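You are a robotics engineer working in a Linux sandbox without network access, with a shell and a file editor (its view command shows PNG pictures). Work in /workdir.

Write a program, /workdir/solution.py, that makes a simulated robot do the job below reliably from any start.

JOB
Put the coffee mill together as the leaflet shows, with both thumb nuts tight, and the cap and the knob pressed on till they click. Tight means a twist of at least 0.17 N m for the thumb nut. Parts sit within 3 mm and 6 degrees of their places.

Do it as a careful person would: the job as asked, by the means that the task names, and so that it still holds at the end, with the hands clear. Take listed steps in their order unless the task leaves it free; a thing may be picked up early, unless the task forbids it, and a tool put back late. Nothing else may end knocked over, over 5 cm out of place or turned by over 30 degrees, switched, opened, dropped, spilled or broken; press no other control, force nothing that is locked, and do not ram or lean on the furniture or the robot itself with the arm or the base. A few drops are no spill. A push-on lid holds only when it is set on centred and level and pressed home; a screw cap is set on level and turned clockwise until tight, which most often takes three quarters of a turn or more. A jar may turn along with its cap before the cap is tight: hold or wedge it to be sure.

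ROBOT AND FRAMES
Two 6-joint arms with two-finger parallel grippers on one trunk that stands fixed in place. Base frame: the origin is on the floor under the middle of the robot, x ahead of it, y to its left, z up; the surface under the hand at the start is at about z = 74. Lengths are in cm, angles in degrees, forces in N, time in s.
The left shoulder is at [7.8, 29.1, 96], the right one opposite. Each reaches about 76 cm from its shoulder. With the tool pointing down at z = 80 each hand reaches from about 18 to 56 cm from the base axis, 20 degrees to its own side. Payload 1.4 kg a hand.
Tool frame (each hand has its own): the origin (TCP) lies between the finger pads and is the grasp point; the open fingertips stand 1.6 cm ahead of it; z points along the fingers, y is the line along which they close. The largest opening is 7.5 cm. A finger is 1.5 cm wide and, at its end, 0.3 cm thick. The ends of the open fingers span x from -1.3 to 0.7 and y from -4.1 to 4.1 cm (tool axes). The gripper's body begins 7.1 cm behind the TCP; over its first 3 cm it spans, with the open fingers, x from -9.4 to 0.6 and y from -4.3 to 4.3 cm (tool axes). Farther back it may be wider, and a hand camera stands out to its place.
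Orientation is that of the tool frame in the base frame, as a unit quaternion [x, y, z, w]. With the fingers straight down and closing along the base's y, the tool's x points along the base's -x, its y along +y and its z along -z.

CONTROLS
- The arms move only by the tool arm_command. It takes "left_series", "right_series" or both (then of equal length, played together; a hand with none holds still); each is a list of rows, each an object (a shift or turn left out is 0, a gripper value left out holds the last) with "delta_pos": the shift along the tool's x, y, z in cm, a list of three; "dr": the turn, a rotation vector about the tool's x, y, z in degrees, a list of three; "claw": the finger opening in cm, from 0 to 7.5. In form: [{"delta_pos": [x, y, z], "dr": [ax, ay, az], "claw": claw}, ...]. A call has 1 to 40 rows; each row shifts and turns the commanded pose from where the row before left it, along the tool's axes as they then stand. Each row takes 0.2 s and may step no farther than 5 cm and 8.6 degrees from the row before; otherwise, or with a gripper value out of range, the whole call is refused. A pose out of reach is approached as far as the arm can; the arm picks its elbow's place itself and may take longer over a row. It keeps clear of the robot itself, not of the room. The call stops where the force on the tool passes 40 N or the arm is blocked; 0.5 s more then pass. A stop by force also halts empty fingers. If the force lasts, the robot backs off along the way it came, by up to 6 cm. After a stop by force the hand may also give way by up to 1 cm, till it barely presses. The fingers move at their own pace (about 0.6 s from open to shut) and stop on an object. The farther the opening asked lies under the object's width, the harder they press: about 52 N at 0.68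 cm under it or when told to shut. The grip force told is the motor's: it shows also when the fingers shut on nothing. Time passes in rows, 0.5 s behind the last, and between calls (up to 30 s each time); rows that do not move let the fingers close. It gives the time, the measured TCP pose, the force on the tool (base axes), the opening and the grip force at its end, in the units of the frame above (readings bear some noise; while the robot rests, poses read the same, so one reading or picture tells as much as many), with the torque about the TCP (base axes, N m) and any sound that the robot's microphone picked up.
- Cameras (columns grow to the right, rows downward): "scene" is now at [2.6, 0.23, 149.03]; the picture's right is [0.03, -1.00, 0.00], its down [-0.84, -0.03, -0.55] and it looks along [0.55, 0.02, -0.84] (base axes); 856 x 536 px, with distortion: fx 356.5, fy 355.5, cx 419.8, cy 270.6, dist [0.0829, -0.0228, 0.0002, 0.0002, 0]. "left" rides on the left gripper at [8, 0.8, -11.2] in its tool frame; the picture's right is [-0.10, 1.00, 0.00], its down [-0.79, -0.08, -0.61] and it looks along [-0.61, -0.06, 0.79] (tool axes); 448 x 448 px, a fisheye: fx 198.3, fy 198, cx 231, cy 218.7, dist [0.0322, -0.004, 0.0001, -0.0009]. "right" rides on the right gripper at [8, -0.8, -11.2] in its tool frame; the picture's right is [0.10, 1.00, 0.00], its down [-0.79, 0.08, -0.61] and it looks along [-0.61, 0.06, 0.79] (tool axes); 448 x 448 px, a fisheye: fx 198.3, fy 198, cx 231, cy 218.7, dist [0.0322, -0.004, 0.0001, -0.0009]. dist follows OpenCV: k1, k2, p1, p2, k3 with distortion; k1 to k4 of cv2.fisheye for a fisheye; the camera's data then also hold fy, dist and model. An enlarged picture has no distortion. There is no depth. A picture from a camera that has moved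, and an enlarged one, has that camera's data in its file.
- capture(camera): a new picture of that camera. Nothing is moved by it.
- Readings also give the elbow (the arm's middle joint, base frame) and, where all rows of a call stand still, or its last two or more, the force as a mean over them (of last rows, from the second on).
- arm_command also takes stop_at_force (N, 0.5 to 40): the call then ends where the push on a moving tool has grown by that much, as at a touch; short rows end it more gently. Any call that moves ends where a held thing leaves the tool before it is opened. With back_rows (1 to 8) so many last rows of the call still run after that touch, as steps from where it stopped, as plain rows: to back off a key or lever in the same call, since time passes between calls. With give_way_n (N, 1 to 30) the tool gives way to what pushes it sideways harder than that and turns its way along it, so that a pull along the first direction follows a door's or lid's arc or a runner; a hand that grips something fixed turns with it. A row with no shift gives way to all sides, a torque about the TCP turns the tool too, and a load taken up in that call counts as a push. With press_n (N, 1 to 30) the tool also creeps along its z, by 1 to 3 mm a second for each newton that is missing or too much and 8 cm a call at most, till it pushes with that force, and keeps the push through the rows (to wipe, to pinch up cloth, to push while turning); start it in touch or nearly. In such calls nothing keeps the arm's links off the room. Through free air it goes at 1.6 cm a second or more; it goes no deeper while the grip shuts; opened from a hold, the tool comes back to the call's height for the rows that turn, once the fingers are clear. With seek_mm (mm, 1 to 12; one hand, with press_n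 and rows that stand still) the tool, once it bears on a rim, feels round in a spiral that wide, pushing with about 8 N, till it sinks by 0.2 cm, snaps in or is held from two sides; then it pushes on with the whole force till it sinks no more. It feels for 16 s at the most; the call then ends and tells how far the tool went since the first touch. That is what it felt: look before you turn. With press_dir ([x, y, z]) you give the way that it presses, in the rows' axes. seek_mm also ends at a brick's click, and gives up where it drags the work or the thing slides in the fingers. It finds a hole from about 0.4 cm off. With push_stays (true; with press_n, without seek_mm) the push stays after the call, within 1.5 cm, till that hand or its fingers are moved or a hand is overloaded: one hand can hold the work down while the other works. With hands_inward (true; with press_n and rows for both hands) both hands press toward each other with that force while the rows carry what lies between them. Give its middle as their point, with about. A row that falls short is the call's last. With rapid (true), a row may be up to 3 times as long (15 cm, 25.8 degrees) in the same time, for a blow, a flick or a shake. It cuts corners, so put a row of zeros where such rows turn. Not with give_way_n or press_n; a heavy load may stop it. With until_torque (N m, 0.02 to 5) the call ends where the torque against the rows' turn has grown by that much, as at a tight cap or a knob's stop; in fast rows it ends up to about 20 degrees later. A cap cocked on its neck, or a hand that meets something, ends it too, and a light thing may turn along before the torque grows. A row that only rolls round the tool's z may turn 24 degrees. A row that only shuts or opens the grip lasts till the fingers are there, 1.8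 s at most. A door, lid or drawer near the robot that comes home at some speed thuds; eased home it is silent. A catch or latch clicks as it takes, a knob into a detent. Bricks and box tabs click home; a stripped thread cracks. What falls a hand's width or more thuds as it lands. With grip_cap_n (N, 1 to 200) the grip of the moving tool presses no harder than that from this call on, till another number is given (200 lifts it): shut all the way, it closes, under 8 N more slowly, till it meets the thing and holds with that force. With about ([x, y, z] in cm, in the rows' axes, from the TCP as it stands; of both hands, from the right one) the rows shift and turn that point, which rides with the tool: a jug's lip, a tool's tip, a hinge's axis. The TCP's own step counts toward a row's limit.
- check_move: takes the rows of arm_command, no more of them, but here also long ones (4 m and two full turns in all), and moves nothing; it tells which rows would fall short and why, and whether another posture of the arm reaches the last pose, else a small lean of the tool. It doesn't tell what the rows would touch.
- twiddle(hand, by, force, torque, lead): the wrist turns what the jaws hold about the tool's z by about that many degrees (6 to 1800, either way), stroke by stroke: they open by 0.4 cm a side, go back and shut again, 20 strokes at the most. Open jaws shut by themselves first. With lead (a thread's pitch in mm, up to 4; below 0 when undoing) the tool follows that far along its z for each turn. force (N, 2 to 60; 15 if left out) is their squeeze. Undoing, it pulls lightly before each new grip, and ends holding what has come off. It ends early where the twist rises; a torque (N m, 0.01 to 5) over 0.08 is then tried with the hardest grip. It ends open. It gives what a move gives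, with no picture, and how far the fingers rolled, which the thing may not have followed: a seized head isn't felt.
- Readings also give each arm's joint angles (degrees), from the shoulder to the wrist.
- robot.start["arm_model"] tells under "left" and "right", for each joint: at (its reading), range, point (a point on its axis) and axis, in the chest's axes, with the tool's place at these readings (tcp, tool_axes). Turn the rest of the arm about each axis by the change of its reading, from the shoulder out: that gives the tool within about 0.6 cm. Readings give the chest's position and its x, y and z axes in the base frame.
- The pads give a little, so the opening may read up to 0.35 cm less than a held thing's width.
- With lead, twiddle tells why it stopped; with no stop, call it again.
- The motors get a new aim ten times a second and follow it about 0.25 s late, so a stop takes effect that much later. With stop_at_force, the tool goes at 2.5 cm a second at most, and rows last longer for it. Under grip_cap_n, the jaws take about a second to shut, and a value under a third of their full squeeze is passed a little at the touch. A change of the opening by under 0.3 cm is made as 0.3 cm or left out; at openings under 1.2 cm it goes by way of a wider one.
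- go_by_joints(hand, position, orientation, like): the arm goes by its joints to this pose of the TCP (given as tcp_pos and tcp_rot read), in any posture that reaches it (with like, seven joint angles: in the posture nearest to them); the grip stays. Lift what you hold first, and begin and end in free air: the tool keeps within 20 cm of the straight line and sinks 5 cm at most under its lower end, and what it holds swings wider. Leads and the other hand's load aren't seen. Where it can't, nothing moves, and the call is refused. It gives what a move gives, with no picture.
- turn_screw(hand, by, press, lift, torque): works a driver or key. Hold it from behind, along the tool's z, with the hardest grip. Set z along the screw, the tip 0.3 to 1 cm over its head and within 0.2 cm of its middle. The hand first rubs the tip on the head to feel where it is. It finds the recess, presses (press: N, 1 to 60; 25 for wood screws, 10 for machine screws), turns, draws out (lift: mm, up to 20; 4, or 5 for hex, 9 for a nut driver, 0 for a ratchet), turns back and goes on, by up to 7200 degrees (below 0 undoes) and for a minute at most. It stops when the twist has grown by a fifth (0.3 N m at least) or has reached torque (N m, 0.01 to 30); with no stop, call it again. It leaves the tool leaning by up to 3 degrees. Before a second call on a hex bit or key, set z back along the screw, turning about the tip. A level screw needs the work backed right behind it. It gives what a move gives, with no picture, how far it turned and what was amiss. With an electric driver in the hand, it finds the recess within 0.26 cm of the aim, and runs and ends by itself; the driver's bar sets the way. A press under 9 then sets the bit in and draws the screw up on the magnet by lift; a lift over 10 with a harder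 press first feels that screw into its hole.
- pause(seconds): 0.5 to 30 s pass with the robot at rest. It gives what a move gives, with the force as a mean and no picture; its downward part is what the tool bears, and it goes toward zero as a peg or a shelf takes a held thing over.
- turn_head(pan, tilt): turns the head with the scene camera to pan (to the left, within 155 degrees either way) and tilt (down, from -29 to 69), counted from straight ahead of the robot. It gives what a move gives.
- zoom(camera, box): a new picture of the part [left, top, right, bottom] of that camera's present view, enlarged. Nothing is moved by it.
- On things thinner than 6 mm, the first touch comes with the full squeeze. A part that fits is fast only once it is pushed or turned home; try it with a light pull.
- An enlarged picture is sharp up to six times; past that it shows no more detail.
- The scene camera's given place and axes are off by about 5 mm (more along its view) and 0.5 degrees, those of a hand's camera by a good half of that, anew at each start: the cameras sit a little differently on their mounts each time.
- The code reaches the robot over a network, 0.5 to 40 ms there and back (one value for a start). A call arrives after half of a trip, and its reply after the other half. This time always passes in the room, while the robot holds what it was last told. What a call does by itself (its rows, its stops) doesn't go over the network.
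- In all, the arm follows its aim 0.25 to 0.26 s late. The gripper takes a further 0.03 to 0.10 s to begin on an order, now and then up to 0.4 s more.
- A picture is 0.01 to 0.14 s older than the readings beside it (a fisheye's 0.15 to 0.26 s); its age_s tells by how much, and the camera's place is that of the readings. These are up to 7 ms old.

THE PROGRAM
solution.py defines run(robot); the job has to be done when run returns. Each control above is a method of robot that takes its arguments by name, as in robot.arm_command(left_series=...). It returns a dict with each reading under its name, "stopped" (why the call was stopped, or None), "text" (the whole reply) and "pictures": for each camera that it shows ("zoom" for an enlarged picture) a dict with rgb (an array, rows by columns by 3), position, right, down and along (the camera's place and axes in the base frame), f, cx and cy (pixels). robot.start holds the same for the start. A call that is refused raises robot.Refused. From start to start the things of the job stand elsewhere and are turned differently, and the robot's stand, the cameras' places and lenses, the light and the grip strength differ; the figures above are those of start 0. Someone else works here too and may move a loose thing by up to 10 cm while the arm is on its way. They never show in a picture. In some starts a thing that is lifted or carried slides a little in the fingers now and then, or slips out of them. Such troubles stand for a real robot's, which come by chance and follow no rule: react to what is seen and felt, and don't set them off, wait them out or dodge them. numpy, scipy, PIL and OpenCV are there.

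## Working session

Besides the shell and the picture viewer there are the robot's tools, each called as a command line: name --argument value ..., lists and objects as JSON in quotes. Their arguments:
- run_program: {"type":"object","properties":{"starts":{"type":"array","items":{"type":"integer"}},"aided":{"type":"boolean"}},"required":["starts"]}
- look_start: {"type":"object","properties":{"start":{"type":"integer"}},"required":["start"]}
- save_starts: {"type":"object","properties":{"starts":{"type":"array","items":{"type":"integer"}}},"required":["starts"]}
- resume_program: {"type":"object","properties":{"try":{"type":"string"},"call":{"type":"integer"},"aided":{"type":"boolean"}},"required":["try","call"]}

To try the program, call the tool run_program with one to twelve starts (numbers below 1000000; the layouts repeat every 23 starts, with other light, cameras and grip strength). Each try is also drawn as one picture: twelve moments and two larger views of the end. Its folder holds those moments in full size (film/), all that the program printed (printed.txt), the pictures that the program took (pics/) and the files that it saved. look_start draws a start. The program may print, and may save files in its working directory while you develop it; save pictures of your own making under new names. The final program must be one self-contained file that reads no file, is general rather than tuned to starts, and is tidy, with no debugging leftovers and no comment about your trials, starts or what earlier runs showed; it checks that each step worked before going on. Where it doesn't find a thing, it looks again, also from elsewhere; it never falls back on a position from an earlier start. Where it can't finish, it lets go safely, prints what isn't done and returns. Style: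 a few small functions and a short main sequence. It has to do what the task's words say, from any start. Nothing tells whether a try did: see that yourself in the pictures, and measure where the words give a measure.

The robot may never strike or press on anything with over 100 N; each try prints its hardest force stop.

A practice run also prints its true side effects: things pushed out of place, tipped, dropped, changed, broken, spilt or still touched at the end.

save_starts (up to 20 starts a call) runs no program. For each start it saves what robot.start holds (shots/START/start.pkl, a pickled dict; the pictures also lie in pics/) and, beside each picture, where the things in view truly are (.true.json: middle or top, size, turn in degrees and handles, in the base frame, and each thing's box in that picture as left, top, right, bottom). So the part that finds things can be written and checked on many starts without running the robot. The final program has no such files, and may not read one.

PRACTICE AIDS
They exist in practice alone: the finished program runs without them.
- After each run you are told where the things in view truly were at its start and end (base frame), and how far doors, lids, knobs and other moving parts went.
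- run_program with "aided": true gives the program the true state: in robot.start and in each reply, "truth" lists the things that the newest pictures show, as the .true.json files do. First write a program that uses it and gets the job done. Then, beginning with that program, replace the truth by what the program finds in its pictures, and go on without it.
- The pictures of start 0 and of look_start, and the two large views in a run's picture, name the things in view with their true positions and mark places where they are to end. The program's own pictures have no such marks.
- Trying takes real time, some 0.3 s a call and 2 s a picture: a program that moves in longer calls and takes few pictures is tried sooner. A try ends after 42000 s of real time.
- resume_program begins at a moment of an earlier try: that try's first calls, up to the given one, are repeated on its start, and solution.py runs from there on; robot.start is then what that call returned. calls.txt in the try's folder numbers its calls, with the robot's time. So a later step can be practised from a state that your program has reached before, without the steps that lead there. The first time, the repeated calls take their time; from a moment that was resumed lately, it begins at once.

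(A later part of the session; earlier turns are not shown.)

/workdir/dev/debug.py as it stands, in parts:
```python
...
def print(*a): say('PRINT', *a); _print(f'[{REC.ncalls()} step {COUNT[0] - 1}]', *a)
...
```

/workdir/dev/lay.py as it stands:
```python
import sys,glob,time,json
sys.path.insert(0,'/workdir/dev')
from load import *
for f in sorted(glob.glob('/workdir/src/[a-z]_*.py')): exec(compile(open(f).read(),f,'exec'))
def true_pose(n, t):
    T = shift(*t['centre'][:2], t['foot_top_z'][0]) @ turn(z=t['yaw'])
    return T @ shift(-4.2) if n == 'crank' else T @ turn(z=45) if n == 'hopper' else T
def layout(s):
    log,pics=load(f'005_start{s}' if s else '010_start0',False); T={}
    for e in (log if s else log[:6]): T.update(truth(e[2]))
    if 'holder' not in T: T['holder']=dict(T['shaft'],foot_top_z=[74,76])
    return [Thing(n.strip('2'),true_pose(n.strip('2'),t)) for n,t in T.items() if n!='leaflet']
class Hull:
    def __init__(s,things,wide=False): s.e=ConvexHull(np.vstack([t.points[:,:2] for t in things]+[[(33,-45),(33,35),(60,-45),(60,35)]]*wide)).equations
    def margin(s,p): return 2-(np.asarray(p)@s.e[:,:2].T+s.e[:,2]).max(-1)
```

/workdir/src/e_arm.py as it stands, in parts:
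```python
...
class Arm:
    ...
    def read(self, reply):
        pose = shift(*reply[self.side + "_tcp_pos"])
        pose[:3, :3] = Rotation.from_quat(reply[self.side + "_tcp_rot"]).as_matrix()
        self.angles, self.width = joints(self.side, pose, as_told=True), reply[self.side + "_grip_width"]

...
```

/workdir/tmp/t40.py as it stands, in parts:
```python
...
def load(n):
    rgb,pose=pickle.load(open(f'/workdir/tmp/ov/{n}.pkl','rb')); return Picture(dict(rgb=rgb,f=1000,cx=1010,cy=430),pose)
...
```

```bash
cd /workdir; cat src/d_fit.py; cat src/c_parts.py; cat dev/mk.py dev/debug.py; cat tmp/knob.py tmp/t44.py tmp/t45.py
```

```text
# ---------------------------------------------------------------- fitting a model to the edges in pictures


def camera_pose(data):
    return np.r_[np.c_[data["right"], data["down"], data["along"], data["position"]], [[0, 0, 0, 1]]]


class Picture:
    """A picture without distortion, and the pose of its camera."""

    def __init__(self, data, pose=None):
        self.rgb, self.f, self.centre = data["rgb"], data["f"], np.array([data["cx"], data["cy"]])
        self.pose = camera_pose(data) if pose is None else pose
        self.size = np.array(self.rgb.shape[1::-1])
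        self.smooth = cv2.GaussianBlur(self.rgb.astype(np.float32), (0, 0), 0.8)
        self.grain = max(0.4, np.median(norm(self.smooth[::5, 2::5] - self.smooth[::5, :-2:5], axis=2)) / 2)

    def pixels(self, points):
        local = (points - self.pose[:3, 3]) @ self.pose[:3, :3]
        return self.centre + self.f * local[..., :2] / np.maximum(local[..., 2:], 0.1)

    def on_level(self, pixels, z):
        rays = (np.asarray(pixels) - self.centre) / self.f @ self.pose[:3, :2].T + self.pose[:3, 2]
        return place(self.pose) + rays * (z - self.pose[2, 3]) / rays[..., 2:]

    def scale(self, point):
        return self.f / max(carry(inv(self.pose), point)[2], 1.0)

    def trace(self, model, pose, others, step):
        """A model's edge pixels, their normals, and how the pixels move with a change of the pose."""
        points, directions = outline(posed(model, pose), place(self.pose), step / self.scale(place(pose)), others)
        pixels = self.pixels(points)
        inside = ((pixels > 2) & (pixels < self.size - 3)).all(1)
        points, directions, pixels = points[inside], directions[inside], pixels[inside]
        normals = (self.pixels(points + 1e-3 * directions) - pixels) @ [[0, 1], [-1, 0]]
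        moves = [axis + 0 * points for axis in np.eye(3)] + [np.cross(np.radians(axis), points - place(pose)) for axis in np.eye(3)]
        flow = np.stack([self.pixels(points + 1e-3 * move) - pixels for move in moves], -1) * 1e3
        return pixels, normals / (norm(normals, axis=1)[:, None] + 1e-12), flow

    def edges_across(self, pixels, normals, reach):
        """Offsets and strengths (0 to 1) of the picture's edges along each normal."""
        offsets = np.arange(-reach - 4.0, reach + 5)
        spots = (pixels[:, None, None] + normals[:, None, None] * offsets[:, None]
                 + (normals @ [[0, 1], [-1, 0]])[:, None, None] * np.linspace(-3, 3, 5)[:, None, None])
        strips = cv2.remap(self.smooth, spots.reshape(len(pixels), -1, 2).astype(np.float32), None, cv2.INTER_CUBIC,
                           borderMode=cv2.BORDER_REPLICATE).reshape(len(pixels), 5, -1, 3)
        across = norm(np.gradient(strips.mean(1), axis=1), axis=2)
        along = norm(strips[:, 3:].mean(1) - strips[:, :2].mean(1), axis=2)[:, 4:-4] / 4.5
        before, here, after = across[:, 3:-5], across[:, 4:-4], across[:, 5:-3]
        clear = (here - 2 * along - 0.5 * np.minimum(across[:, 1:-7], across[:, 7:-1]) - 0.3 * self.grain).clip(0)
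        strength = ((here > before) & (here >= after)) * clear / (clear + 1.5 * self.grain)
        return offsets[4:-4] + 0.5 * (after - before) / (2 * here - before - after).clip(1e-3), strength

    def edge_maps(self, low, high, cell):
        """For eight directions, how edgy each cell of a part of the picture is."""
        fine = max(1.0, cell / 3)
        size = np.maximum(((high - low) / fine).astype(int), 8)
        part = cv2.warpAffine(cv2.GaussianBlur(self.smooth, (0, 0), 0.7 * fine), np.c_[np.eye(2), -low] / fine,
                              tuple(size), borderMode=cv2.BORDER_REPLICATE)
        down, right = np.gradient(part, axis=(0, 1))
        angles = np.arange(8, dtype=np.float32) * np.pi / 8
        steep = np.array([norm(right * np.cos(a) + down * np.sin(a), axis=2) for a in angles])
        clear = (steep - 2 * np.roll(steep, 4, 0) - ndimage.grey_opening(steep, (1, 7, 7)) - 0.5 * self.grain).clip(0)
        return clear / (clear + 1.0 + self.grain), fine


def search(model, pose, picture, spread, others=()):
    """The rough pose, within about twice the spread, at which most of a model's edges show in the picture."""
    size = np.ptp(picture.pixels(corners(posed(model, pose))), axis=0).clip(20, 500).mean()
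    pixels, normals, flow = picture.trace(model, pose, others, max(2.0, size / 25))
    if len(pixels) < 10:
        return pose
    margin = (2.5 * norm(flow * spread, axis=2).max(0) + 0.1 * size).clip(0, 250)
    low, cell = (pixels.min(0) - margin).clip(0), max(1.0, size / 70)
    maps, fine = picture.edge_maps(low, np.minimum(pixels.max(0) + margin, picture.size), cell)
    layers = np.round(np.arctan2(normals[:, 1], normals[:, 0]) * 8 / np.pi).astype(int) % 8
    stir = np.einsum("nki,nkj->ij", flow * spread, flow * spread) / len(pixels)
    random, best = np.random.default_rng(0), np.zeros((1, 6))
    for wander, slack in (1e3, 4), (4, 2), (2, 1), (1, 0.5):
        width = 2 * int(slack * cell / fine * 0.6) + 1
        wide = ndimage.uniform_filter(ndimage.maximum_filter(maps, (1, width, width)), (1, width, width))
        wide -= 0.7 * ndimage.uniform_filter(wide, (1, 4 * width + 9, 4 * width + 9))
        steps = random.multivariate_normal(np.zeros(6), inv(np.eye(6) + 4 * stir / (wander * cell)**2), 4000)
        tries = np.r_[best, np.resize(best, steps.shape) + steps * (1 if wander > 4 else 0.7)]
        spots = ((pixels - low)[:, :, None] + flow * spread @ tries.T) / fine + 0.5
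        rows, columns = spots[:, 1].clip(0, wide.shape[1] - 1).astype(int), spots[:, 0].clip(0, wide.shape[2] - 1).astype(int)
        scores = wide[layers[:, None], rows, columns].mean(0) - 0.002 * (tries**2).sum(1)
        best = tries[np.argsort(-scores)[:int(20 * slack)]]
    return nudged(pose, best[0] * spread)


@dataclass
class Fit:
    pose: np.ndarray
    share: float  # of the model's edge points that were found in the picture
    count: int = 0
    doubt: np.ndarray = None  # the pose's covariance


def refine(model, pose, pictures, spread, others=(), expected=None, reach=6):
    """Draws a model's edges onto the pictures'."""
    expected, share = pose if expected is None else expected, 0.0
    stiffness = np.diag(np.maximum(spread, 1e-4)**-2.0)
    for blurs in np.geomspace(reach / 2, 0.7, 18).reshape(3, 6):
        traces = [(picture, *picture.trace(model, pose, others, 4)) for picture in pictures]
        found = [(*picture.edges_across(pixels, normals, reach), np.einsum("nk,nkj->nj", normals, flow))
                 for picture, pixels, normals, flow in traces if len(pixels) > 5]
        if not found:
            return Fit(pose, 0.0)
        offsets, strength, slopes = (np.vstack(column) for column in zip(*found))
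        change, pull = np.zeros(6), gap(pose, expected)
        for blur in np.repeat(blurs, 3):
            miss = offsets - (slopes @ change)[:, None]
            weights = strength * np.exp(-0.5 * (miss / blur)**2)
            weights /= weights.sum(1, keepdims=True) + 0.25
            normal = 0.3 * slopes.T * weights.sum(1) @ slopes + stiffness
            change = np.linalg.solve(normal, 0.3 * slopes.T @ (weights * offsets).sum(1) + stiffness @ pull)
        pose, share = nudged(pose, change), (2 * strength * np.exp(-0.5 * miss**2)).max(1).clip(0, 1).mean()
    return Fit(pose, float(share), len(offsets), inv(normal) * len(offsets) / 40)


def locate(model, pose, picture, spread, others=()):
    spread = np.asarray(spread, float)
    return refine(model, search(model, pose, picture, spread, others), [picture], spread, others, pose)


# ---------------------------------------------------------------- the parts, each standing on z = 0

DECK = 9.7
STUD = [(0, DECK), (0.285, DECK), (0.285, 11.36), (0.22, 11.5), (0, 11.5)]
MODEL = {
    "case": box((-6.6, 6.6), (-6.6, 6.6), (8.57, DECK)) + box((-6.77, 6.77), (-6.77, 6.77), (0.4, 1.13))
    + box((-5.8, 5.8), (-5.8, 5.8), (5.28, 8.57)) + box((-5.8, -2.9), (-5.8, 5.8), (1.13, 5.28))
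    + box((2.9, 5.8), (-5.8, 5.8), (1.13, 5.28)) + box((-5.7, 5.7), (4.2, 5.8), (1.13, 5.28))
    + box((-2.5, 2.5), (-5.81, -5.5), (6.07, 7.67)) + turned([(2.35, DECK), (0, DECK + 0.01)])
    + turned(STUD, [2], 5, 5) + turned(STUD, [2], -5, -5),
    "holder": box((-3, 3), (-3, 3), (0, 2)),
    "shaft": turned([(0, 0), (0.3, 0), (0.3, 1), (0.8, 1), (0.8, 2.6), (1.3, 2.6), (1.3, 3.05), (0.55, 5.13),
                     (0.445, 5.13), (0.445, 11.2), (0, 11.2)], [6]) + box((-0.29, 0.29), (-0.29, 0.29), (11.2, 12.45))
    + turned([(0, 12.45), (0.245, 12.45), (0.245, 13.3), (0.16, 13.4), (0, 13.4)], [2]),
    "ring": turned([(1.635, 0), (1.92, 0), (2.016, 0.12), (2.016, 2.8), (1.635, 2.8), (1.2, 1.4)], [0, 1, 5]),
    "hopper": turned([(1.6, 0), (2.5, 0), (2.5, 1.25), (3.593, 2.99), (3.593, 4.6), (3.287, 4.6), (3.287, 2.99),
                      (1.6, 1.25)], [0, 2, 3, 6, 7])
    + turned([(0.484, 3), (0.947, 3), (0.947, 4), (0.484, 4)], [0, 1])
    + box((2.3, 8.167), (-1.09, 1.09), (0, 0.36)) + turned([(0.378, 0.36), (0, 0.37)], x=7.08)
    + box((-8.167, -2.3), (-1.09, 1.09), (0, 0.36)) + turned([(0.378, 0.36), (0, 0.37)], x=-7.08),
    "nut": turned([(0.326, 0), (0.73, 0), (0.73, 0.41), (1.209, 0.41), (1.209, 1.39), (0.326, 1.39)], [0]),
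    "lid": turned([(0.505, 0), (2.9, 0), (2.9, 0.28), (3.504, 0.28), (3.504, 0.706), (1.198, 0.706), (1.198, 1.71),
                   (0.505, 1.71)], [0]),
    "spacer": turned([(0.479, 0), (0.896, 0), (0.896, 1.02), (0.479, 1.02)], [0]),
    "crank": box((-0.887, 0.887), (-0.887, 0.887), (0, 1.136)) + box((-0.344, 0.344), (-0.344, 0.344), (0.8, 1.138))
    + box((0.7, 7.4), (-0.576, 0.576), (0.04, 0.713))
    + turned([(0, 0), (1.087, 0), (1.087, 0.88), (0.29, 0.88), (0.29, 1.98), (0.21, 2.08), (0, 2.08)], [4], x=8.21),
    "cap": turned([(0, 0), (0.785, 0), (0.785, 1.096), (0.71, 1.452), (0.333, 1.772), (0, 1.772)], [3, 4]),
    "knob": turned([(0, 0), (0.775, 0), (0.993, 0.873), (1.446, 1.955), (1.446, 2.829), (0.897, 3.436), (0, 3.436)], [2, 3]),
    "drawer": box((-2.745, 2.745), (-3.9, 6.06), (0, 3.6)) + box((-2.415, 2.415), (-3.34, 5.73), (3.3, 3.602))
    + box((-3.145, 3.145), (-4.28, -3.67), (0.06, 4.29)) + posed(tube(0, 0.87, 5.2, 6.06), shift(z=2.08) @ turn(x=90)),
    "leaflet": posed(box((0, 0.1), (-21, 21), (0, 29.7)), turn(y=33)),
}
SURFACE = {kind: surface(model, 1.5 if kind == "leaflet" else 0.6) for kind, model in MODEL.items()}
FALLS = {"shaft": [turn(y=96)], "ring": [turn(y=90)], "nut": [turn(y=90), turn(y=180)], "spacer": [turn(y=90)],
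         "crank": [turn(x=90), turn(x=-90)], "cap": [turn(y=90)], "knob": [turn(y=71), turn(y=132)]}  # how a part may lie after a slip


def at_rest(kind, pose):
    """A part that is turned like this, moved till it rests on z = 0 with its middle over the origin."""
    own = carry(pose, corners(MODEL[kind]))
    return shift(*-own.min(0) - np.ptp(own, axis=0) * [0.5, 0.5, 0]) @ pose


def rests(kind, fallen=True):
    """The ways in which a part can rest on the table."""
    return [at_rest(kind, pose) for pose in [np.eye(4)] * (kind != "shaft") + FALLS.get(kind, []) * fallen]


@dataclass(eq=False)
class Thing:
    """A part at a pose, with the parts that are mounted on it; their poses are in its frame."""
    kind: str
    pose: np.ndarray
    parts: list = field(default_factory=list)

    @property
    def model(self):
        return MODEL[self.kind] + [shape for part in self.parts for shape in part.shapes]

    @property
    def shapes(self):
        return posed(self.model, self.pose)

    @property
    def points(self):
        return carry(self.pose, np.vstack([SURFACE[self.kind], *(part.points for part in self.parts)]))

    @property
    def middle(self):
        return (corners(self.shapes).min(0) + corners(self.shapes).max(0)) / 2

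    def count(self, kind):
        return sum(part.kind == kind for part in self.parts)

    def part(self, kind):
        return [part for part in self.parts if part.kind == kind][-1]


def lying(thing):
    return bool(tilt(thing.pose) > 45)


def askew(thing):
    return bool(tilt(thing.pose) > 3)


def rest_of(thing):
    return min(rests(thing.kind), key=lambda rest: norm(rest[2, :3] - thing.pose[2, :3]))


def points_of(things, *left_out):
    return np.vstack([np.zeros((0, 3))] + [thing.points for thing in things if thing not in left_out])


FINGER = [(1.6, -0.557, 0.626, 0, 0.291), (-1.014, -2.636, 0.624, 0.048, 0.739), (-6, -7.5, 0.696, 0.401, 2.744)]
PALM = box((-9.4, 0.6), (-4.3, 4.3), (-10.1, -6.5))
GRIPPER = (box((-9.4, 0.7), (-4.5, 4.5), (-10.1, -6.2)) + box((-8.4, -0.4), (-4, 4), (-22, -10.1))
           + box((0, 10.3), (-2.2, 2.2), (-13.7, -10)))
FOREARM_SHAPE, WRIST_SHAPE = box((-4, 4), (-4, 4), (0, FOREARM + 3)), box((-4, 4), (-4, 4), (0, WRIST_LINK + 3))


def fingers(width):
    """The fingers in the tool's frame, from their cross-sections: z, x from, x to, y from, y to."""
    return [(Block([(x, side * (width / 2 + y), cut[0]) for cut in cuts for x in cut[1:3] for y in cut[3:]]), np.eye(4))
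            for side in (1, -1) for cuts in zip(FINGER, FINGER[1:])]


"""mk.py [final] [stub] [stop=K] [resume=RUN:K] [extra=file]: builds solution.py"""
import sys, glob, pickle, base64, zlib
o = dict((a.split('=') + [1])[:2] for a in sys.argv[1:])
s = ''.join(open(f).read() for f in sorted(glob.glob('/workdir/src/[a-z]_*.py')))
if 'final' not in o:
    if 'stub' in o: s += '\n' + open('/workdir/dev/stub.py').read()
    s += '\n' + open('/workdir/dev/debug.py').read() + f"\nSTOP = {o.get('stop', 99)}\nRESUME = None\nSKIP = [{o.get('skip', '')}]\n"
    if 'resume' in o:
        run, k = o['resume'].split(':'); st = pickle.load(open(glob.glob(f'/workdir/runs/{run}*')[0] + '/states.pkl', 'rb'))[int(k)]
        s += f"RESUME = {k}, pickle.loads(zlib.decompress(base64.b64decode({base64.b64encode(zlib.compress(pickle.dumps(st)))!r})))\n"; print('resume at call', st['call'])
    if 'extra' in o: s += open(o['extra']).read()
open('/workdir/solution.py', 'w').write(s); compile(s, 'solution', 'exec')
# ---- dev only: logging wrappers
import pickle, time, traceback, base64, sys, zlib
np.set_printoptions(suppress=True, precision=2, linewidth=250, floatmode='fixed')
LOG = []
def say(*a):
    LOG.append(f'[{REC.ncalls()} {REC.t:.0f}s] ' + ' '.join(str(x) for x in a))
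class Rec:
    def __init__(s, robot):
        s.robot, s.start, s.Refused, s.log, s.npic, s.truth, s.t, s.base = robot, robot.start, robot.Refused, [], 0, {}, 0, 0
        s.keep('start', {}, robot.start)
    def keep(s, name, kw, r):
        e = {k: v for k, v in r.items() if k != 'pictures'}; s.t = r.get('t', s.t)
        e['pictures'] = {c: {k: v for k, v in p.items() if k != 'rgb'} for c, p in r['pictures'].items()}
        if name != 'start':
            for p in e['pictures'].values():
                p['index'] = s.npic; s.npic += 1
        if r['pictures']: s.last = r.get('truth', [])
        s.log.append((name, kw, e))
        skip = ('t: ', 'tcp_', 'contact_force', 'wrist_torque', 'grip_width', 'grip_force', 'joint angles', 'elbow', 'chest', 'head pan', 'joints allow', 'mean force', 'stops so far')
        if name in ('arm_command', 'go_by_joints'):
            for l in r['text'].split('\n'):
                if l and not any(k in l[:26] for k in skip): say('  >>', l[:170])
    def __getattr__(s, name):
        def call(**kw):
            r = getattr(s.robot, name)(**kw); s.keep(name, kw, r); return r
        return call
    def note(s, what, **kw): s.log.append(('note', dict(what=what, **kw), {'pictures': {}}))
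    def ncalls(s): return s.base + sum(1 for e in s.log if e[0] not in ('note', 'start'))
def true_things():
    out = []
    for t in REC.last:
        n = t['name'].split()[-1].replace('burr', 'ring')
        if n not in MODEL or n == 'leaflet': continue
        T = shift(*t['centre'][:2], t['foot_top_z'][0]) @ turn(z=t['yaw'])
        th = Thing(n, T @ shift(-4.2) if n == 'crank' else T @ turn(z=45) if n == 'hopper' else T); th.tilt = t.get('tilt'); out.append(th)
    return out
def plain(t): return (t.kind, t.pose.copy(), [plain(p) for p in t.parts])
def unplain(t): return Thing(t[0], t[1], [unplain(p) for p in t[2]])
def wrap_fn(name, before=None, after=None, owner=None):
    f = getattr(owner, name) if owner else globals()[name]
    def g(*a, **k):
        if before: before(*a, **k)
        r = f(*a, **k)
        if after: after(r, *a, **k)
        return r
    setattr(owner, name, g) if owner else globals().__setitem__(name, g)
LAST = {}
wrap_fn('refine', after=lambda r, model, pose, pictures, spread, others=(), *a, **k: LAST.update(fit=r, pic=pictures[0], others=others, model=model))
def show():
    pic, fit = LAST['pic'], LAST['fit']; im = (255 * (pic.rgb / 255.)**0.7).astype(np.uint8).copy()
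    for u in pic.trace(LAST['model'], fit.pose, LAST['others'], 6)[0]: cv2.circle(im, tuple(np.round(u * 16).astype(int)), 9, (0, 255, 0), -1, cv2.LINE_AA, 4)
    cv2.imwrite(f'v{REC.ncalls():04d}.jpg', im[::-1, ::-1, ::-1], [cv2.IMWRITE_JPEG_QUALITY, 90])
_see = Arm.see
def see(arm, thing, spread, *a, **k):
    try: return _see(arm, thing, spread, *a, **k)
    finally:
        fit = LAST['fit']; show(); who = sys._getframe(1).f_code.co_name
        REC.note('see', side=arm.side, who=who, thing=plain(thing), fit=fit.pose, share=fit.share, cam=LAST['pic'].pose, tool=arm.pose, width=arm.width, load=arm.load and plain(arm.load), things=[plain(t) for t in BENCH.things], spread=np.array(spread), errors=ERRORS[arm.side].copy(), q=arm.angles.copy())
        say(f'  {who} {arm.side[0]} {thing.kind} {fit.share:.2f}', gap(thing.pose, fit.pose), ERRORS[arm.side].round(1).tolist() if who == 'watch' else '')
Arm.see = see
wrap_fn('find_fingers', after=lambda r, a: (show(), say('fingers', a.side, round(LAST['fit'].share, 2), place(a.mount))), owner=Arm)
wrap_fn('ease', after=lambda r, a, goal: say('    ease', sys._getframe(2).f_code.co_name, gap(goal, a.pose)), owner=Arm)
wrap_fn('grip', after=lambda r, a, *w: say('    grip', w, a.width), owner=Arm)
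wrap_fn('pick_up', before=lambda b, a, t, g, *x: say('pick', a.side, t.kind, place(t.pose), 'lean', round(180 - tilt(t.pose @ g.pose)), 'w', g.width, 'q', joints(a.side, t.pose @ g.pose).round()))
wrap_fn('put_down', before=lambda b, a, s: say('put down', place(s), round(yaw(s))))
wrap_fn('choose_site', after=lambda r, *a: say('site', place(r), round(yaw(r))))
wrap_fn('feel_for_hole', before=lambda a, tool, where, *x: say('  FEEL at', where()), after=lambda r, a, tool, where, *x: say('  found at', where()))
wrap_fn('follow', after=lambda r, a, p, *x, **k: sys._getframe(2).f_code.co_name in ('screw_down', 'wrench', 'press_cap') and 'claw' not in k and say('    follow', len(p), gap(p[-1], a.pose), r[a.side + '_wrist_torque'][2], r[a.side + '_contact_force'], a.width), owner=Arm)
wrap_fn('screw_down', after=lambda r, a, nut, s, l: say('  screwed', l, round(nut.pose[2, 3], 3)))
def tell_truth(*a):
    th = true_things(); case = [t for t in th if t.kind == 'case']
    if case: say('  TRUE case', gap(BENCH.mill.pose, case[0].pose)[[0, 1, 2, 5]], *[f'{t.kind}{place(inv(case[0].pose) @ t.pose).round(1).tolist()}y{yaw(inv(case[0].pose) @ t.pose):.0f}t{t.tilt}' for t in th if t.kind != 'case' and (t.tilt or norm(gap(t.pose, case[0].pose)[:2]) < 9.5)])
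wrap_fn('check_seated', after=tell_truth)
wrap_fn('overview', after=lambda r, *a: LAST.update(overview=r.picture))
def closer(r, view, kind, spots, *a):
    if not r: return print('closer: no', kind, np.mean(spots, 0).round().tolist())
    fit = LAST['fit'] = refine(r.model, r.pose, [LAST['pic']], np.array([.01] * 6), view.hidden); show(); REC.note('closer', thing=plain(r), result=plain(r), cam=LAST['pic'].pose, things=[plain(t) for t in BENCH.things])
    print('closer', r.kind, r.middle.round(1).tolist(), f'tilt {tilt(r.pose):.0f} axis {bearing(r.pose[:, 2]):.0f} share {fit.share:.2f}')
wrap_fn('look_closer', after=closer, owner=View)
def surveyed(r, bench):
    if 'overview' not in LAST: return
    p = LAST['overview']; im = p.rgb.copy(); REC.note('overview', pose=p.pose, things=[plain(t) for t in bench.things], call=REC.ncalls()); cv2.imwrite(f'o{REC.ncalls():04d}.png', im[..., ::-1])
    for u in p.pixels(outline([s for t in bench.things for s in t.shapes], place(p.pose), .3)[0]): cv2.circle(im, tuple(u.astype(int)), 0, (0, 255, 0), -1)
    cv2.imwrite(f's{REC.ncalls():04d}.jpg', im[..., ::-1])
    say('SURVEY', *[f'{t.kind}({t.pose[0, 3]:.1f},{t.pose[1, 3]:.1f}' + (f' LYING {bearing(t.pose[:, 2]):.0f})' if lying(t) else f',{yaw(t.pose):.0f})' if t.kind in TURNS else ')') for t in bench.things], 'missing', bench.missing(LARGE + SMALL))
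wrap_fn('survey', after=surveyed)
wrap_fn('learn_arms', after=lambda r, b: (say('skew', place(b.skew)), tell_truth()))
def state(bench):
    return dict(call=REC.ncalls(), errors=dict(ERRORS), bench={k: v for k, v in vars(bench).items() if k not in ('robot', 'arms', 'mill', 'loose', 'fixed', 'table', 'doubted', 'tried', 'heard')}, mill=plain(bench.mill), loose=[plain(t) for t in bench.loose], fixed=[plain(t) for t in bench.fixed], table=vars(bench.table),
                arms={s: {k: v for k, v in vars(a).items() if k not in ('robot', 'heard', 'load')} for s, a in bench.arms.items()},
                lens={c: {k: (v if k != 'rgb' else v.shape) for k, v in p.items()} for c, p in REC.start['pictures'].items()})
_attempt, _run, _print, COUNT = attempt, run, print, [0]
def print(*a): say('PRINT', *a); _print(f'[{REC.ncalls()} step {COUNT[0] - 1}]', *a)
def attempt(bench, *step):
    global BENCH
    BENCH = bench; k = COUNT[0]; COUNT[0] += 1
    if RESUME and k < RESUME[0] or k > STOP or k in SKIP: return True
    if RESUME and k == RESUME[0]:
        st = RESUME[1]; ERRORS.update(st['errors']); vars(bench).update(st['bench']); bench.mill, bench.loose, bench.fixed = unplain(st['mill']), [*map(unplain, st['loose'])], [*map(unplain, st['fixed'])]
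        bench.table = Table.__new__(Table); vars(bench.table).update(st['table'])
        for s, a in bench.arms.items(): vars(a).update(st['arms'][s])
    say('STEP', k, STEPS[k][0])
    if bench.mill: STATES[k] = state(bench)
    return _attempt(bench, *step)
STATES = {}
def run(robot):
    global REC
    REC = Rec(robot); t0 = time.time()
    if RESUME:
        REC.base = RESUME[1]['call']; REC.start['pictures'] = {c: dict(p, rgb=np.zeros(p['rgb'], np.uint8)) for c, p in RESUME[1]['lens'].items()}
    try: _run(REC)
    except Exception: print(traceback.format_exc()[-500:])
    finally:
        open('log.txt', 'w').write('\n'.join(LOG) + '\n'); pickle.dump(REC.log, open('log.pkl', 'wb')); pickle.dump(STATES, open('states.pkl', 'wb'))
        _print('real', round(time.time() - t0), 'cpu', round(time.process_time()), 'MB', __import__('resource').getrusage(0).ru_maxrss // 1000, 'feels', sum('FEEL' in l for l in LOG))

import os
N = int((re.findall(r'start(\d+)', os.getcwd()) or [0])[0])
if N >= 500:
    SKIP = list(range(5, 18))
    def lay(bench, thing, rest):
        global ways_to_lay
        others = [o for o in bench.things if o is not thing]; w = ways_to_lay; ways_to_lay = lambda t: [rest]
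        spots = free_spots(thing, others, bench.table)[0]; ways_to_lay = w
        spots = np.array([s for s in spots if norm(place(s) - place(thing.pose)) < 18 and bench.table.margin(place(s)[:2]) > 8])
        for s in np.random.default_rng(N).permutation(spots)[:900]:
            plan = plan_carry(thing, [[s]], points_of(others), 2)
            if plan:
                pick_up(bench, bench.use(plan[0]), thing, plan[1]); put_down(bench, bench.arms[plan[0]], s); t = bench.loose.pop()
                print("LAID", [t['tilt'] for t in REC.capture(camera='scene')['truth'] if 'knob' in t['name']]); survey(bench); return True
        print('cannot lay', thing.kind)
    TODO = [62, 132]
    def knob_test(bench):
        put_back(bench)
        def knob():
            look_around(bench, ['knob']); return [t for t in bench.loose if t.kind == 'knob'][0]
        while TODO: lay(bench, knob(), at_rest('knob', turn(y=TODO[0]))); TODO.pop(0)
        for _ in range(4):
            if lying(knob()): stop_over(bench, knob(), bench.mill.pose)
    def fit2(bench, kind):
        if kind == 'hopper' and TODO is not None and not bench.mill.count('hopper'): fit(bench, kind)
        if kind != 'hopper': return fit(bench, kind)
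        knob_test(bench)
    STEPS = [(n, fit2 if f is fit else f, *a) for n, f, *a in STEPS]
    _see_load, ONCE = Arm.see_load, [N % 2]
    def see_load(arm, others):
        if arm.load.kind == 'hopper' and arm.errand is not None and arm.pose[2, 3] > 90 and ONCE[0]:
            ONCE[0] = 0; arm.load.pose = inv(arm.pose) @ shift(z=0.55) @ arm.pose @ arm.load.pose
        _see_load(arm, others)
    Arm.see_load = see_load
import sys; sys.path.insert(0,'/workdir/dev')
from rp import *
import pickle
run,a,b=sys.argv[1],int(sys.argv[2]),int(sys.argv[3])
log=pickle.load(open(f'/workdir/runs/{run}/log.pkl','rb'))
def unplain(t): return Thing(t[0], t[1], [unplain(p) for p in t[2]])
n=0; mill=None
for name,kw,r in log:
    if name=='note':
        if kw['what']=='see' and kw.get('things'): mill=unplain(kw['things'][0])
        continue
    if name=='start': continue
    n+=1
    if not a<=n<=b or name!='arm_command': continue
    for side in SHOULDER:
        rows=kw.get(side+'_series')
        if not rows: continue
        T=np.eye(4); T[:3,:3]=Rotation.from_quat(r[side+'_tcp_rot']).as_matrix(); T[:3,3]=r[side+'_tcp_pos']; P=[T]
        for row in rows[::-1]:
            P.append(P[-1]@inv(shift(*row.get('delta_pos',[0,0,0]))@turn(*row.get('dr',[0,0,0]))))
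        pts=mill.points; pts=pts[pts[:,2]>89]; out=[]
        for p in P[::-1]:
            fr=joint_frames(side,joints(side,p)); out.append([clearance(bl,fr[k],pts) for bl,k in ((GRIPPER+fingers(r[side+'_grip_width']),6),(WRIST_SHAPE,3),(FOREARM_SHAPE,2))])
        out=np.array(out); k=out.min(1).argmin()
        print(n,side,len(rows),'min',out.min(0).round(1),'row',k,place(P[::-1][k]).round(1),'end',place(T).round(1),np.round(r[side+'_contact_force']))
import sys; sys.path.insert(0,'/workdir/dev')
from rp import *
import pickle,lay
def unplain(t): return Thing(t[0], t[1], [unplain(p) for p in t[2]])
def notes(run):
    n=0; out=[]
    for name,kw,r in pickle.load(open(f'/workdir/runs/{run}/log.pkl','rb')):
        if name=='note':
            if kw['what']=='see': out.append((n,kw))
        elif name!='start': n+=1
    return out
if __name__=='__main__':
    N=dict(notes('055_start614')); a,b=N[658],N[661] if 661 in N else N[662]
    things=[unplain(t) for t in a['things']]; load=unplain(a['load']); side='right'
    hand=fingers(a['width']); own=corners(load.model); hand+=posed(box(*zip(own.min(0),own.max(0))),load.pose)
    table=Table([(24,-70),(24,70),(95,70),(95,-70)]); pts=points_of(things); t0=time.time()
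    path=route(side,joints(side,a['tool']),joints(side,b['tool']),hand,pts,load,table); print(time.time()-t0,len(path))
    for q in path[::2]: print(place(tool_pose(side,q)).round(1),round(room(side,q,hand,pts),1),end=' | ')
```

```bash
cd /workdir; grep -n "STEP 16" runs/055_start644/log.txt; awk '/STEP 16/{f=1} f' runs/055_start644/log.txt | cut -c1-190 | head -90; cat dev/calls.py
```

```text
543:[651 1486s] STEP 16 the drawer
[651 1486s] STEP 16 the drawer
[651 1486s] pick left drawer [56.00 42.00 74.00] lean 35 w 6.29 q [  4.00  47.00  92.00  21.00 -27.00 -53.00]
[653 1492s]   watch l drawer 0.88 [ 0.26 -0.09  0.18  0.39 -0.10 -1.04] [0.1, 0.2, 0.4, -0.8, -0.9, 2.3, 0.2, -0.5, 0.1, 0.3, -0.4, -0.0]
[654 1496s]     ease settle [-0.12 -0.03  0.00 -0.08  0.22 -0.04]
[655 1496s]   watch l drawer 0.80 [ 0.04 -0.06  0.02  0.42 -0.04 -0.19] [0.2, 0.4, 0.5, -0.8, -0.9, 2.3, 0.2, -0.6, 0.1, 0.2, -0.4, -0.0]
[656 1500s]     ease reach_down [-0.09  0.06  0.00 -0.11  0.13  0.14]
[657 1502s]     grip (0,) 6.33
[659 1504s]   see_load l drawer 0.69 [-0.05  0.04 -0.01  0.46 -0.13 -0.97] 
[661 1512s]   watch l case 0.68 [ 0.21 -0.38 -0.14 -0.39 -0.02 -0.73] [0.2, 0.4, 0.5, -0.8, -0.9, 2.3, 0.2, -0.5, 0.1, 0.1, -0.5, 0.0]
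[663 1516s]   watch l case 0.80 [-0.07 -0.09 -0.08 -0.30 -0.47  0.10] [0.2, 0.5, 0.4, -0.8, -0.9, 2.3, 0.1, -0.5, 0.2, 0.1, -0.5, 0.0]
[664 1516s]   see_load l drawer 0.71 [-0.07  0.02  0.00  0.11  0.54 -0.09] 
[665 1520s]     ease settle [-0.38  0.16 -0.28  0.54  0.71 -0.08]
[666 1522s]     ease settle [-0.02 -0.03  0.03  0.07 -0.02 -0.12]
[667 1522s]   see_load l drawer 0.68 [ 0.05 -0.01  0.02 -0.12 -0.67  0.29] 
[668 1522s]   watch l case 0.77 [ 0.08 -0.13  0.06 -0.34 -0.66  0.07] [0.2, 0.5, 0.4, -0.8, -0.9, 2.3, 0.1, -0.5, 0.2, 0.1, -0.5, 0.0]
[669 1526s]     ease settle [ 0.13  0.07  0.03  0.02 -0.03  0.02]
[670 1528s]     ease settle [ 0.05  0.02 -0.03 -0.08  0.12  0.08]
[671 1530s]     ease slide_home [ 0.10 -0.02  0.13 -0.30 -0.19  0.05]
[672 1533s]     ease slide_home [ 0.15 -0.06  0.12 -0.38 -0.18 -0.08]
[673 1536s]     ease slide_home [ 0.14 -0.02  0.09 -0.37 -0.30  0.17]
[674 1539s]     ease slide_home [ 0.14 -0.08  0.08 -0.46 -0.32  0.00]
[675 1541s]     ease slide_home [ 0.14 -0.10  0.09 -0.46 -0.32  0.00]
[676 1544s]     ease slide_home [ 0.19 -0.04  0.11 -0.46 -0.32  0.00]
[677 1547s]     ease slide_home [ 0.12 -0.08  0.10 -0.35 -0.10 -0.09]
[678 1549s]     ease slide_home [ 0.16 -0.10  0.11 -0.28 -0.13  0.04]
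[681 1554s]   check_seated l drawer 0.79 [ 0.17 -0.04  0.28 -0.77 -0.92 -0.49] 
[681 1554s]   TRUE case [-0.52  0.15  0.06 -0.65] shaft[-0.0, 0.0, 5.4]y-0t1 ring[-0.0, 0.0, 7.9]y-178t0 hopper[-0.1, 0.1, 9.7]y-135t0 lid[-0.1, 0.1, 13.9]y108t0 spacer[0.0, 0.1, 15.6]y141t1
[681 1554s] STEP 17 shutting it
[683 1557s]   watch l case 0.63 [ 0.08  0.11 -0.02 -0.06 -0.56  0.50] [0.2, 0.6, 0.4, -0.7, -1.0, 2.3, 0.1, -0.5, 0.3, 0.1, -0.5, 0.0]
[685 1560s]   watch l case 0.68 [ 0.10  0.17 -0.03 -0.05 -0.15  0.85] [0.2, 0.6, 0.4, -0.7, -0.9, 2.2, 0.2, -0.5, 0.3, 0.1, -0.5, 0.0]
[686 1563s]     ease settle [-0.03  0.05 -0.07 -0.02  0.27  0.02]
[687 1567s]     ease shut_drawer [-0.70  0.56 -0.57  1.14  1.65 -0.06]
[691 1575s]   watch l case 0.73 [ 0.01  0.04  0.03  0.20  0.08 -0.76] [0.1, 0.6, 0.4, -0.7, -0.9, 2.3, 0.2, -0.5, 0.3, 0.1, -0.5, 0.0]
[693 1578s]   watch l case 0.77 [-0.01  0.11  0.02  0.21 -0.21  0.04] [0.2, 0.6, 0.4, -0.7, -0.9, 2.2, 0.2, -0.5, 0.3, 0.1, -0.5, 0.0]
[694 1578s]   check_seated l drawer 0.77 [-0.23  0.07  0.25 -0.29  0.17  0.73] 
[694 1578s]   TRUE case [-0.55 -0.04  0.08 -0.55] shaft[-0.0, 0.0, 5.4]y-0t1 ring[-0.0, 0.0, 7.9]y-178t0 hopper[-0.1, 0.1, 9.7]y-135t0 lid[-0.1, 0.1, 13.9]y108t0 spacer[0.0, 0.1, 15.6]y141t1
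"""calls.py run a b [names]: readings by call from log.pkl"""
import sys; sys.path.insert(0,'/workdir/dev')
from lay import *
run,a,b=sys.argv[1],int(sys.argv[2]),int(sys.argv[3]); names=sys.argv[4:]
n=0
for name,kw,r in pickle.load(open(f'/workdir/runs/{run}/log.pkl','rb')):
    if name not in('note','start'): n+=1
    if name=='zoom': last=truth(r)
    if not a<=n<=b: continue
    if name=='arm_command':
        s='left' if 'left_series' in kw else 'right'
        extra=[l[:110] for l in r['text'].split('\n') if any(k in l for k in('heard','left the tool','out of reach'))]
        print(n,s[0],len(kw[s+'_series']),np.round(r[s+'_tcp_pos'],1).tolist(),np.round(r[s+'_contact_force']).astype(int).tolist(),r[s+'_grip_width'],r['stopped'] or '',*extra)
    if name=='note' and kw['what']=='see':
        print(n,kw['who'],kw['thing'][0],round(kw['share'],2),place(kw['fit']).round(1).tolist(),round(yaw(kw['fit'])),gap(kw['thing'][1],kw['fit']).round(1).tolist(),*[(k,last[k]['centre'],last[k]['yaw'],last[k]['tilt']) for k in names if k in last])
    if name=='note' and kw['what']=='overview': print(n,'SURVEY',*[(t[0],place(t[1]).round(1).tolist(),round(yaw(t[1]) if tilt(t[1])<45 else bearing(t[1][:,2])),round(tilt(t[1]))) for t in kw['things'] if t[0] in names])
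```

```bash
cd /workdir; grep -n "PRINT\|STEP\|put down\|>>" runs/055_start644/log.txt | cut -c1-170 | head -50; cat runs/055_start644/printed.txt | cut -c1-200 | tail
```

```text
1:[0 0s] STEP 0 looking the case over
11:[34 72s] STEP 1 setting the case within reach
21:[45 114s] PRINT Trouble: the drawer is not where it should be
22:[45 114s] put down [38.05 12.93 73.96] 179
29:[54 134s]   >> stopped in row 2 (left hand): the force on the tool passed its limit at 72 N (the readings are from after the stop); the commanded pose is now the measu
38:[64 158s] put down [56.00 42.00 74.00] -30
49:[85 211s] STEP 2 the shaft
74:[113 276s] STEP 3 the ring burr
108:[148 361s] STEP 4 the hopper
138:[182 449s] STEP 5 the first nut
162:[208 503s] STEP 6 tightening it
257:[321 739s] STEP 7 the second nut
280:[347 796s] STEP 8 tightening it
380:[469 1055s] STEP 9 the lid
402:[495 1123s] STEP 10 the spacer
424:[521 1184s] STEP 11 the crank
447:[547 1245s] STEP 12 the cap
473:[575 1310s] STEP 13 pressing it on
484:[588 1342s]   >> heard: snap
486:[589 1344s] STEP 14 the knob
510:[615 1402s] STEP 15 pressing it on
515:[624 1435s]   >> heard: snap
543:[651 1486s] STEP 16 the drawer
570:[681 1554s] STEP 17 shutting it
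[45 step 1] Trouble: the drawer is not where it should be
real 2112 cpu 120 MB 312 feels 4
```

```bash
cd /workdir; sed -n 11,40p runs/055_start644/log.txt | cut -c1-230; cd dev; python calls.py 055_start644 38 58 drawer | cut -c1-220
```

```text
[34 72s] STEP 1 setting the case within reach
[34 72s] site [50.00  2.00 74.00] -130
[35 91s] pick left drawer [37.96 12.96 74.00] lean 35 w 6.29 q [-10.00  29.00 122.00  24.00  36.00  78.00]
[37 99s]   watch l drawer 0.69 [ 0.18 -0.19 -0.26 -0.34  0.51  0.37] [0.5, 0.2, 0.0, -0.5, -1.3, 1.9, -0.0, -0.9, -0.1, 0.1, 0.1, 0.0]
[38 103s]     ease settle [-0.20  0.01 -0.08 -0.08  0.18  0.06]
[39 105s]     ease settle [ 0.07  0.06  0.06  0.10 -0.00  0.03]
[40 105s]   watch l drawer 0.83 [-0.04  0.02 -0.06 -0.29  0.58 -0.07] [0.4, 0.4, 0.3, -0.9, -1.3, 1.9, -0.1, -0.8, 0.3, 0.1, 0.1, 0.0]
[41 110s]     ease reach_down [ 0.01 -0.08  0.04  0.03  0.11 -0.13]
[42 111s]     grip (0,) 6.33
[45 114s]   see_load l drawer 0.49 [ 0.02 -0.33 -0.26 14.88 -0.90  0.02] 
[45 114s] PRINT Trouble: the drawer is not where it should be
[45 114s] put down [38.05 12.93 73.96] 179
[48 116s]   see_load l drawer 0.43 [ 0.29 -0.62  0.20  7.40 -2.08  3.74] 
[49 120s]     ease settle [ 0.33 -0.42  1.66 -2.12  0.15  0.83]
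[50 123s]     ease settle [ 0.34 -0.38  1.52 -2.04 -0.13  0.75]
[51 126s]     ease settle [ 0.64 -0.71  1.32 -2.56 -1.39 -0.03]
[52 130s]     ease settle [ 0.62 -0.73  1.20 -2.89 -1.77 -0.16]
[53 133s]     ease put_down [ 0.52 -0.92  1.81 -4.09 -0.88 -0.01]
[54 134s]   >> stopped in row 2 (left hand): the force on the tool passed its limit at 72 N (the readings are from after the stop); the commanded pose is now the measured one
[56 138s] site [50.00  2.00 74.00] -130
[56 138s] pick left drawer [38.05 12.93 73.96] lean 35 w 6.29 q [-10.00  30.00 121.00  23.00  36.00  78.00]
[58 146s]   watch l drawer 0.69 [-0.26 -0.73 -0.06 -0.06 -0.08  7.51] [0.4, 0.4, 0.3, -1.1, -1.4, 2.0, -0.1, -0.9, 0.4, 0.2, 0.2, -0.0]
[59 150s]     ease settle [-0.12  0.04 -0.09 -0.11  0.34 -0.07]
[60 150s]   watch l drawer 0.82 [-0.14 -0.15  0.03 -0.20  0.23 -0.15] [0.1, 0.4, 0.3, -1.1, -1.4, 2.0, 0.0, -0.5, 0.4, 0.2, 0.2, 0.0]
[61 154s]     ease reach_down [-0.05  0.03  0.00 -0.14  0.08  0.18]
[62 155s]     grip (0,) 6.33
[64 158s]   see_load l drawer 0.68 [-0.05 -0.05 -0.07 -0.04  0.22 -0.28] 
[64 158s] put down [56.00 42.00 74.00] -30
[67 171s]   see_load l drawer 0.62 [ 0.02  0.08 -0.29 -1.65  1.46  1.39] 
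[68 174s]     ease settle [-0.33 -0.10 -0.34 -0.16  0.80 -0.16]
38 l 17 [37.7, 17.9, 80.6] [0, 0, 0] 7.5 
39 l 9 [37.9, 17.9, 80.7] [0, 0, 1] 7.5 
40 watch drawer 0.83 [38.0, 12.9, 73.9] 179 [-0.0, 0.0, -0.1, -0.3, 0.6, -0.1] ('drawer', [37.8, 13.1, 76.2], 178.0, 0)
41 l 18 [37.9, 17.8, 76.9] [2, 0, -1] 7.5 
42 l 2 [37.9, 17.8, 76.9] [0, 0, 0] 6.33 
43 l 9 [37.5, 18.0, 82.8] [0, 0, -2] 6.27 
45 see_load drawer 0.49 [37.7, 12.8, 79.5] 179 [0.0, -0.3, -0.3, 14.9, -0.9, 0.0] ('drawer', [37.4, 13.6, 78.9], 177.0, 1)
46 l 8 [37.9, 17.9, 80.5] [-1, 1, 0] 6.27 
48 see_load drawer 0.43 [38.3, 12.4, 77.7] -178 [0.3, -0.6, 0.2, 7.4, -2.1, 3.7] ('drawer', [37.8, 13.6, 76.7], 177.0, 1)
49 l 14 [38.2, 17.4, 79.9] [0, 2, 9] 6.27 
50 l 13 [38.2, 17.4, 79.8] [0, 4, 19] 6.29 
51 l 13 [38.5, 17.1, 79.6] [-4, 4, 24] 6.29 
52 l 13 [38.5, 17.1, 79.4] [-5, 4, 26] 6.29 
53 l 16 [38.4, 16.9, 78.6] [-4, 6, 29] 6.31 
54 l 4 [37.4, 17.6, 75.9] [0, 0, 0] 7.3 stopped in row 2 (left hand): the force on the tool passed its limit at 72 N (the readings are from after the stop); the commanded pose is now the measured one
56 l 11 [37.1, 17.6, 83.1] [0, 0, -2] 7.3 
57 l 7 [37.8, 17.8, 83.6] [0, 0, 1] 7.3 
58 watch drawer 0.69 [37.8, 12.2, 73.9] -174 [-0.3, -0.7, -0.1, -0.1, -0.1, 7.5] ('drawer', [37.5, 12.3, 76.2], -175.0, 0)
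```

```bash
cd /workdir; cat > tmp/t46.py <<'E'
import glob,pickle,re,numpy as np
rows=[]
for d in sorted(glob.glob('/workdir/runs/04[3-9]*')+glob.glob('/workdir/runs/055*')):
    try: log=pickle.load(open(d+'/log.pkl','rb')); txt=open(d+'/log.txt').read()
    except Exception: continue
    calls=[e for e in log if e[0] not in('note','start')]
    for m in re.finditer(r'\[(\d+) \d+s\]     ease (\w+) \[([^\]]*)\]',txt):
        n=int(m[1]); 
        if n>len(calls): continue
        name,kw,r=calls[n-1]
        if name!='arm_command': continue
        s='left' if 'left_series' in kw else 'right'
        g=np.array(m[3].replace('-',' -').split(),float)
        rows.append((d[-12:],n,m[2],np.linalg.norm(g[:3]),g[2],np.linalg.norm(r[s+'_contact_force']),r[s+'_contact_force'][2]))
for who in sorted({r[2] for r in rows}):
    f=np.array([r[5] for r in rows if r[2]==who]); print(who,len(f),np.percentile(f,[50,90,99,100]).round(1))
for r in rows:
    if r[2] in('settle','put_down') and r[5]>5.5: print(r[0],r[1],r[2],np.round(r[3:],1))
E
python tmp/t46.py | head -90
```

```text
draw_closer 6 [0.9 1.5 1.9 1.9]
pinch_knob 29 [1.  1.9 2.7 2.9]
press_cap 39 [1.1 2.4 4.1 4.5]
put_down 156 [ 1.2  2.2  6.  29.9]
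put_on 29 [2.2 2.9 3.1 3.2]
reach_down 550 [1.  2.  6.3 8.7]
reach_for 17 [1.2 1.9 5.2 5.9]
settle 2687 [ 1.2  2.5  8.4 26.3]
shut_drawer 32 [2.1 3.2 4.9 5.1]
slide_home 1789 [ 1.4  2.6  7.1 11.2]
tighten 46 [1.1 2.  3.8 4.7]
043_start101 547 settle [ 0.1 -0.   8.2 -1.7]
043_start101 1058 settle [ 0.1  0.   7.4 -0.8]
043_start102 128 settle [ 0.1 -0.   8.2 -4.8]
043_start102 134 settle [ 0.2 -0.2  7.3 -0.2]
043_start102 457 settle [ 0.2 -0.2  9.2  3.2]
043_start102 687 settle [ 0.7 -0.   9.8 -1. ]
043_start102 707 settle [ 0.6  0.3  8.1 -2.6]
043_start210 186 settle [ 0.8 -0.6  8.9 -3.6]
043_start210 206 settle [ 1.8 -0.6 11.  -3.7]
043_start210 209 settle [ 3.1 -1.2  7.2 -3.7]
043_start210 218 settle [2.5 0.4 6.5 0.2]
043_start300 250 settle [5.7 4.6 7.9 7.9]
043_start300 251 settle [ 5.6  4.2 11.5 11.3]
043_start300 252 settle [ 5.7  3.9 11.8 11.4]
043_start300 257 settle [4.3 3.5 6.7 6.3]
043_start300 258 settle [4.1 3.1 9.9 9.9]
043_start300 259 settle [ 3.9  2.8 12.3 12.3]
043_start300 265 settle [3.5 2.6 6.2 6.1]
043_start300 266 settle [3.2 2.3 9.5 7.9]
043_start300 279 settle [4.2 3.4 7.5 7.3]
043_start300 280 settle [ 4.   3.2 10.3 10.2]
043_start300 281 settle [ 3.8  2.9 12.  11.9]
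043_start300 286 settle [4.1 3.3 6.3 6.2]
043_start300 287 settle [ 3.9  3.  10.2 10.2]
043_start300 288 settle [ 3.8  2.8 12.1 11.9]
043_start300 293 settle [3.7 3.  6.6 6.4]
043_start300 294 settle [3.5 2.8 9.  9. ]
043_start300 295 settle [ 3.4  2.5 10.5 10.3]
043_start302 153 settle [ 1.  -0.9  7.  -3.2]
045_start102 92 settle [ 0.2 -0.2  5.9  1. ]
045_start102 139 settle [ 0.  -0.  10.2 -5.9]
045_start102 170 settle [ 0.1  0.   8.7 -1.7]
045_start102 695 put_down [0.3 0.2 5.8 1.3]
045_start210 127 settle [ 1.1 -1.   5.7 -4.8]
045_start210 252 settle [0.  0.  6.8 0.7]
045_start210 315 settle [ 0.2  0.1 10.1  1.4]
/045_start78 65 settle [ 0.6 -0.5  6.4 -0.4]
/045_start78 75 settle [ 0.1 -0.   8.1 -1.5]
/045_start78 392 settle [ 0.1 -0.1  6.9 -0.8]
/045_start78 658 settle [ 0.2  0.1  7.4 -2. ]
047_start400 41 settle [ 0.2 -0.1  7.1  0.9]
047_start400 48 settle [ 0.1 -0.1  5.5  0.4]
047_start401 192 settle [ 0.2 -0.   5.8 -1.8]
048_start115 492 settle [ 0.1  0.   7.7 -2.5]
048_start115 575 settle [ 0.1  0.   5.8 -1.3]
048_start116 365 settle [ 0.4 -0.3  6.8  0.1]
048_start117 600 settle [ 0.1 -0.   8.5  2. ]
048_start118 130 settle [ 0.3  0.2 10.4 -1.4]
048_start118 141 settle [ 0.5 -0.1 10.1 -3.3]
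048_start119 118 settle [ 1.3 -1.2  8.5  0.5]
048_start120 581 settle [ 0.2 -0.2  6.1 -1.4]
049_start508 137 settle [ 0.2 -0.   8.4 -3.8]
049_start508 225 put_down [ 0.5  0.3  6.3 -1.8]
049_start509 78 settle [ 0.1  0.   6.4 -2.1]
049_start515 50 settle [ 0.2 -0.   6.6 -1.1]
049_start515 217 settle [0.2 0.1 5.8 0.2]
055_start607 564 settle [ 0.2 -0.2  6.9  1.1]
055_start607 644 settle [0.2 0.  6.1 1.6]
055_start614 575 settle [ 0.3 -0.3  5.8 -2.2]
055_start637 658 settle [ 0.4 -0.2  6.2 -0.4]
055_start644 49 settle [1.7 1.7 9.4 9.1]
055_start644 50 settle [ 1.6  1.5 19.4 19.1]
055_start644 51 settle [ 1.6  1.3 24.7 24.1]
055_start644 52 settle [ 1.5  1.2 26.3 25.5]
055_start644 53 put_down [ 2.1  1.8 29.9 29.1]
055_start644 357 settle [ 0.5  0.3 10.9  1. ]
055_start644 538 settle [0.2 0.2 5.9 1.8]
```

View /workdir/runs/055_start644/v0045.jpg

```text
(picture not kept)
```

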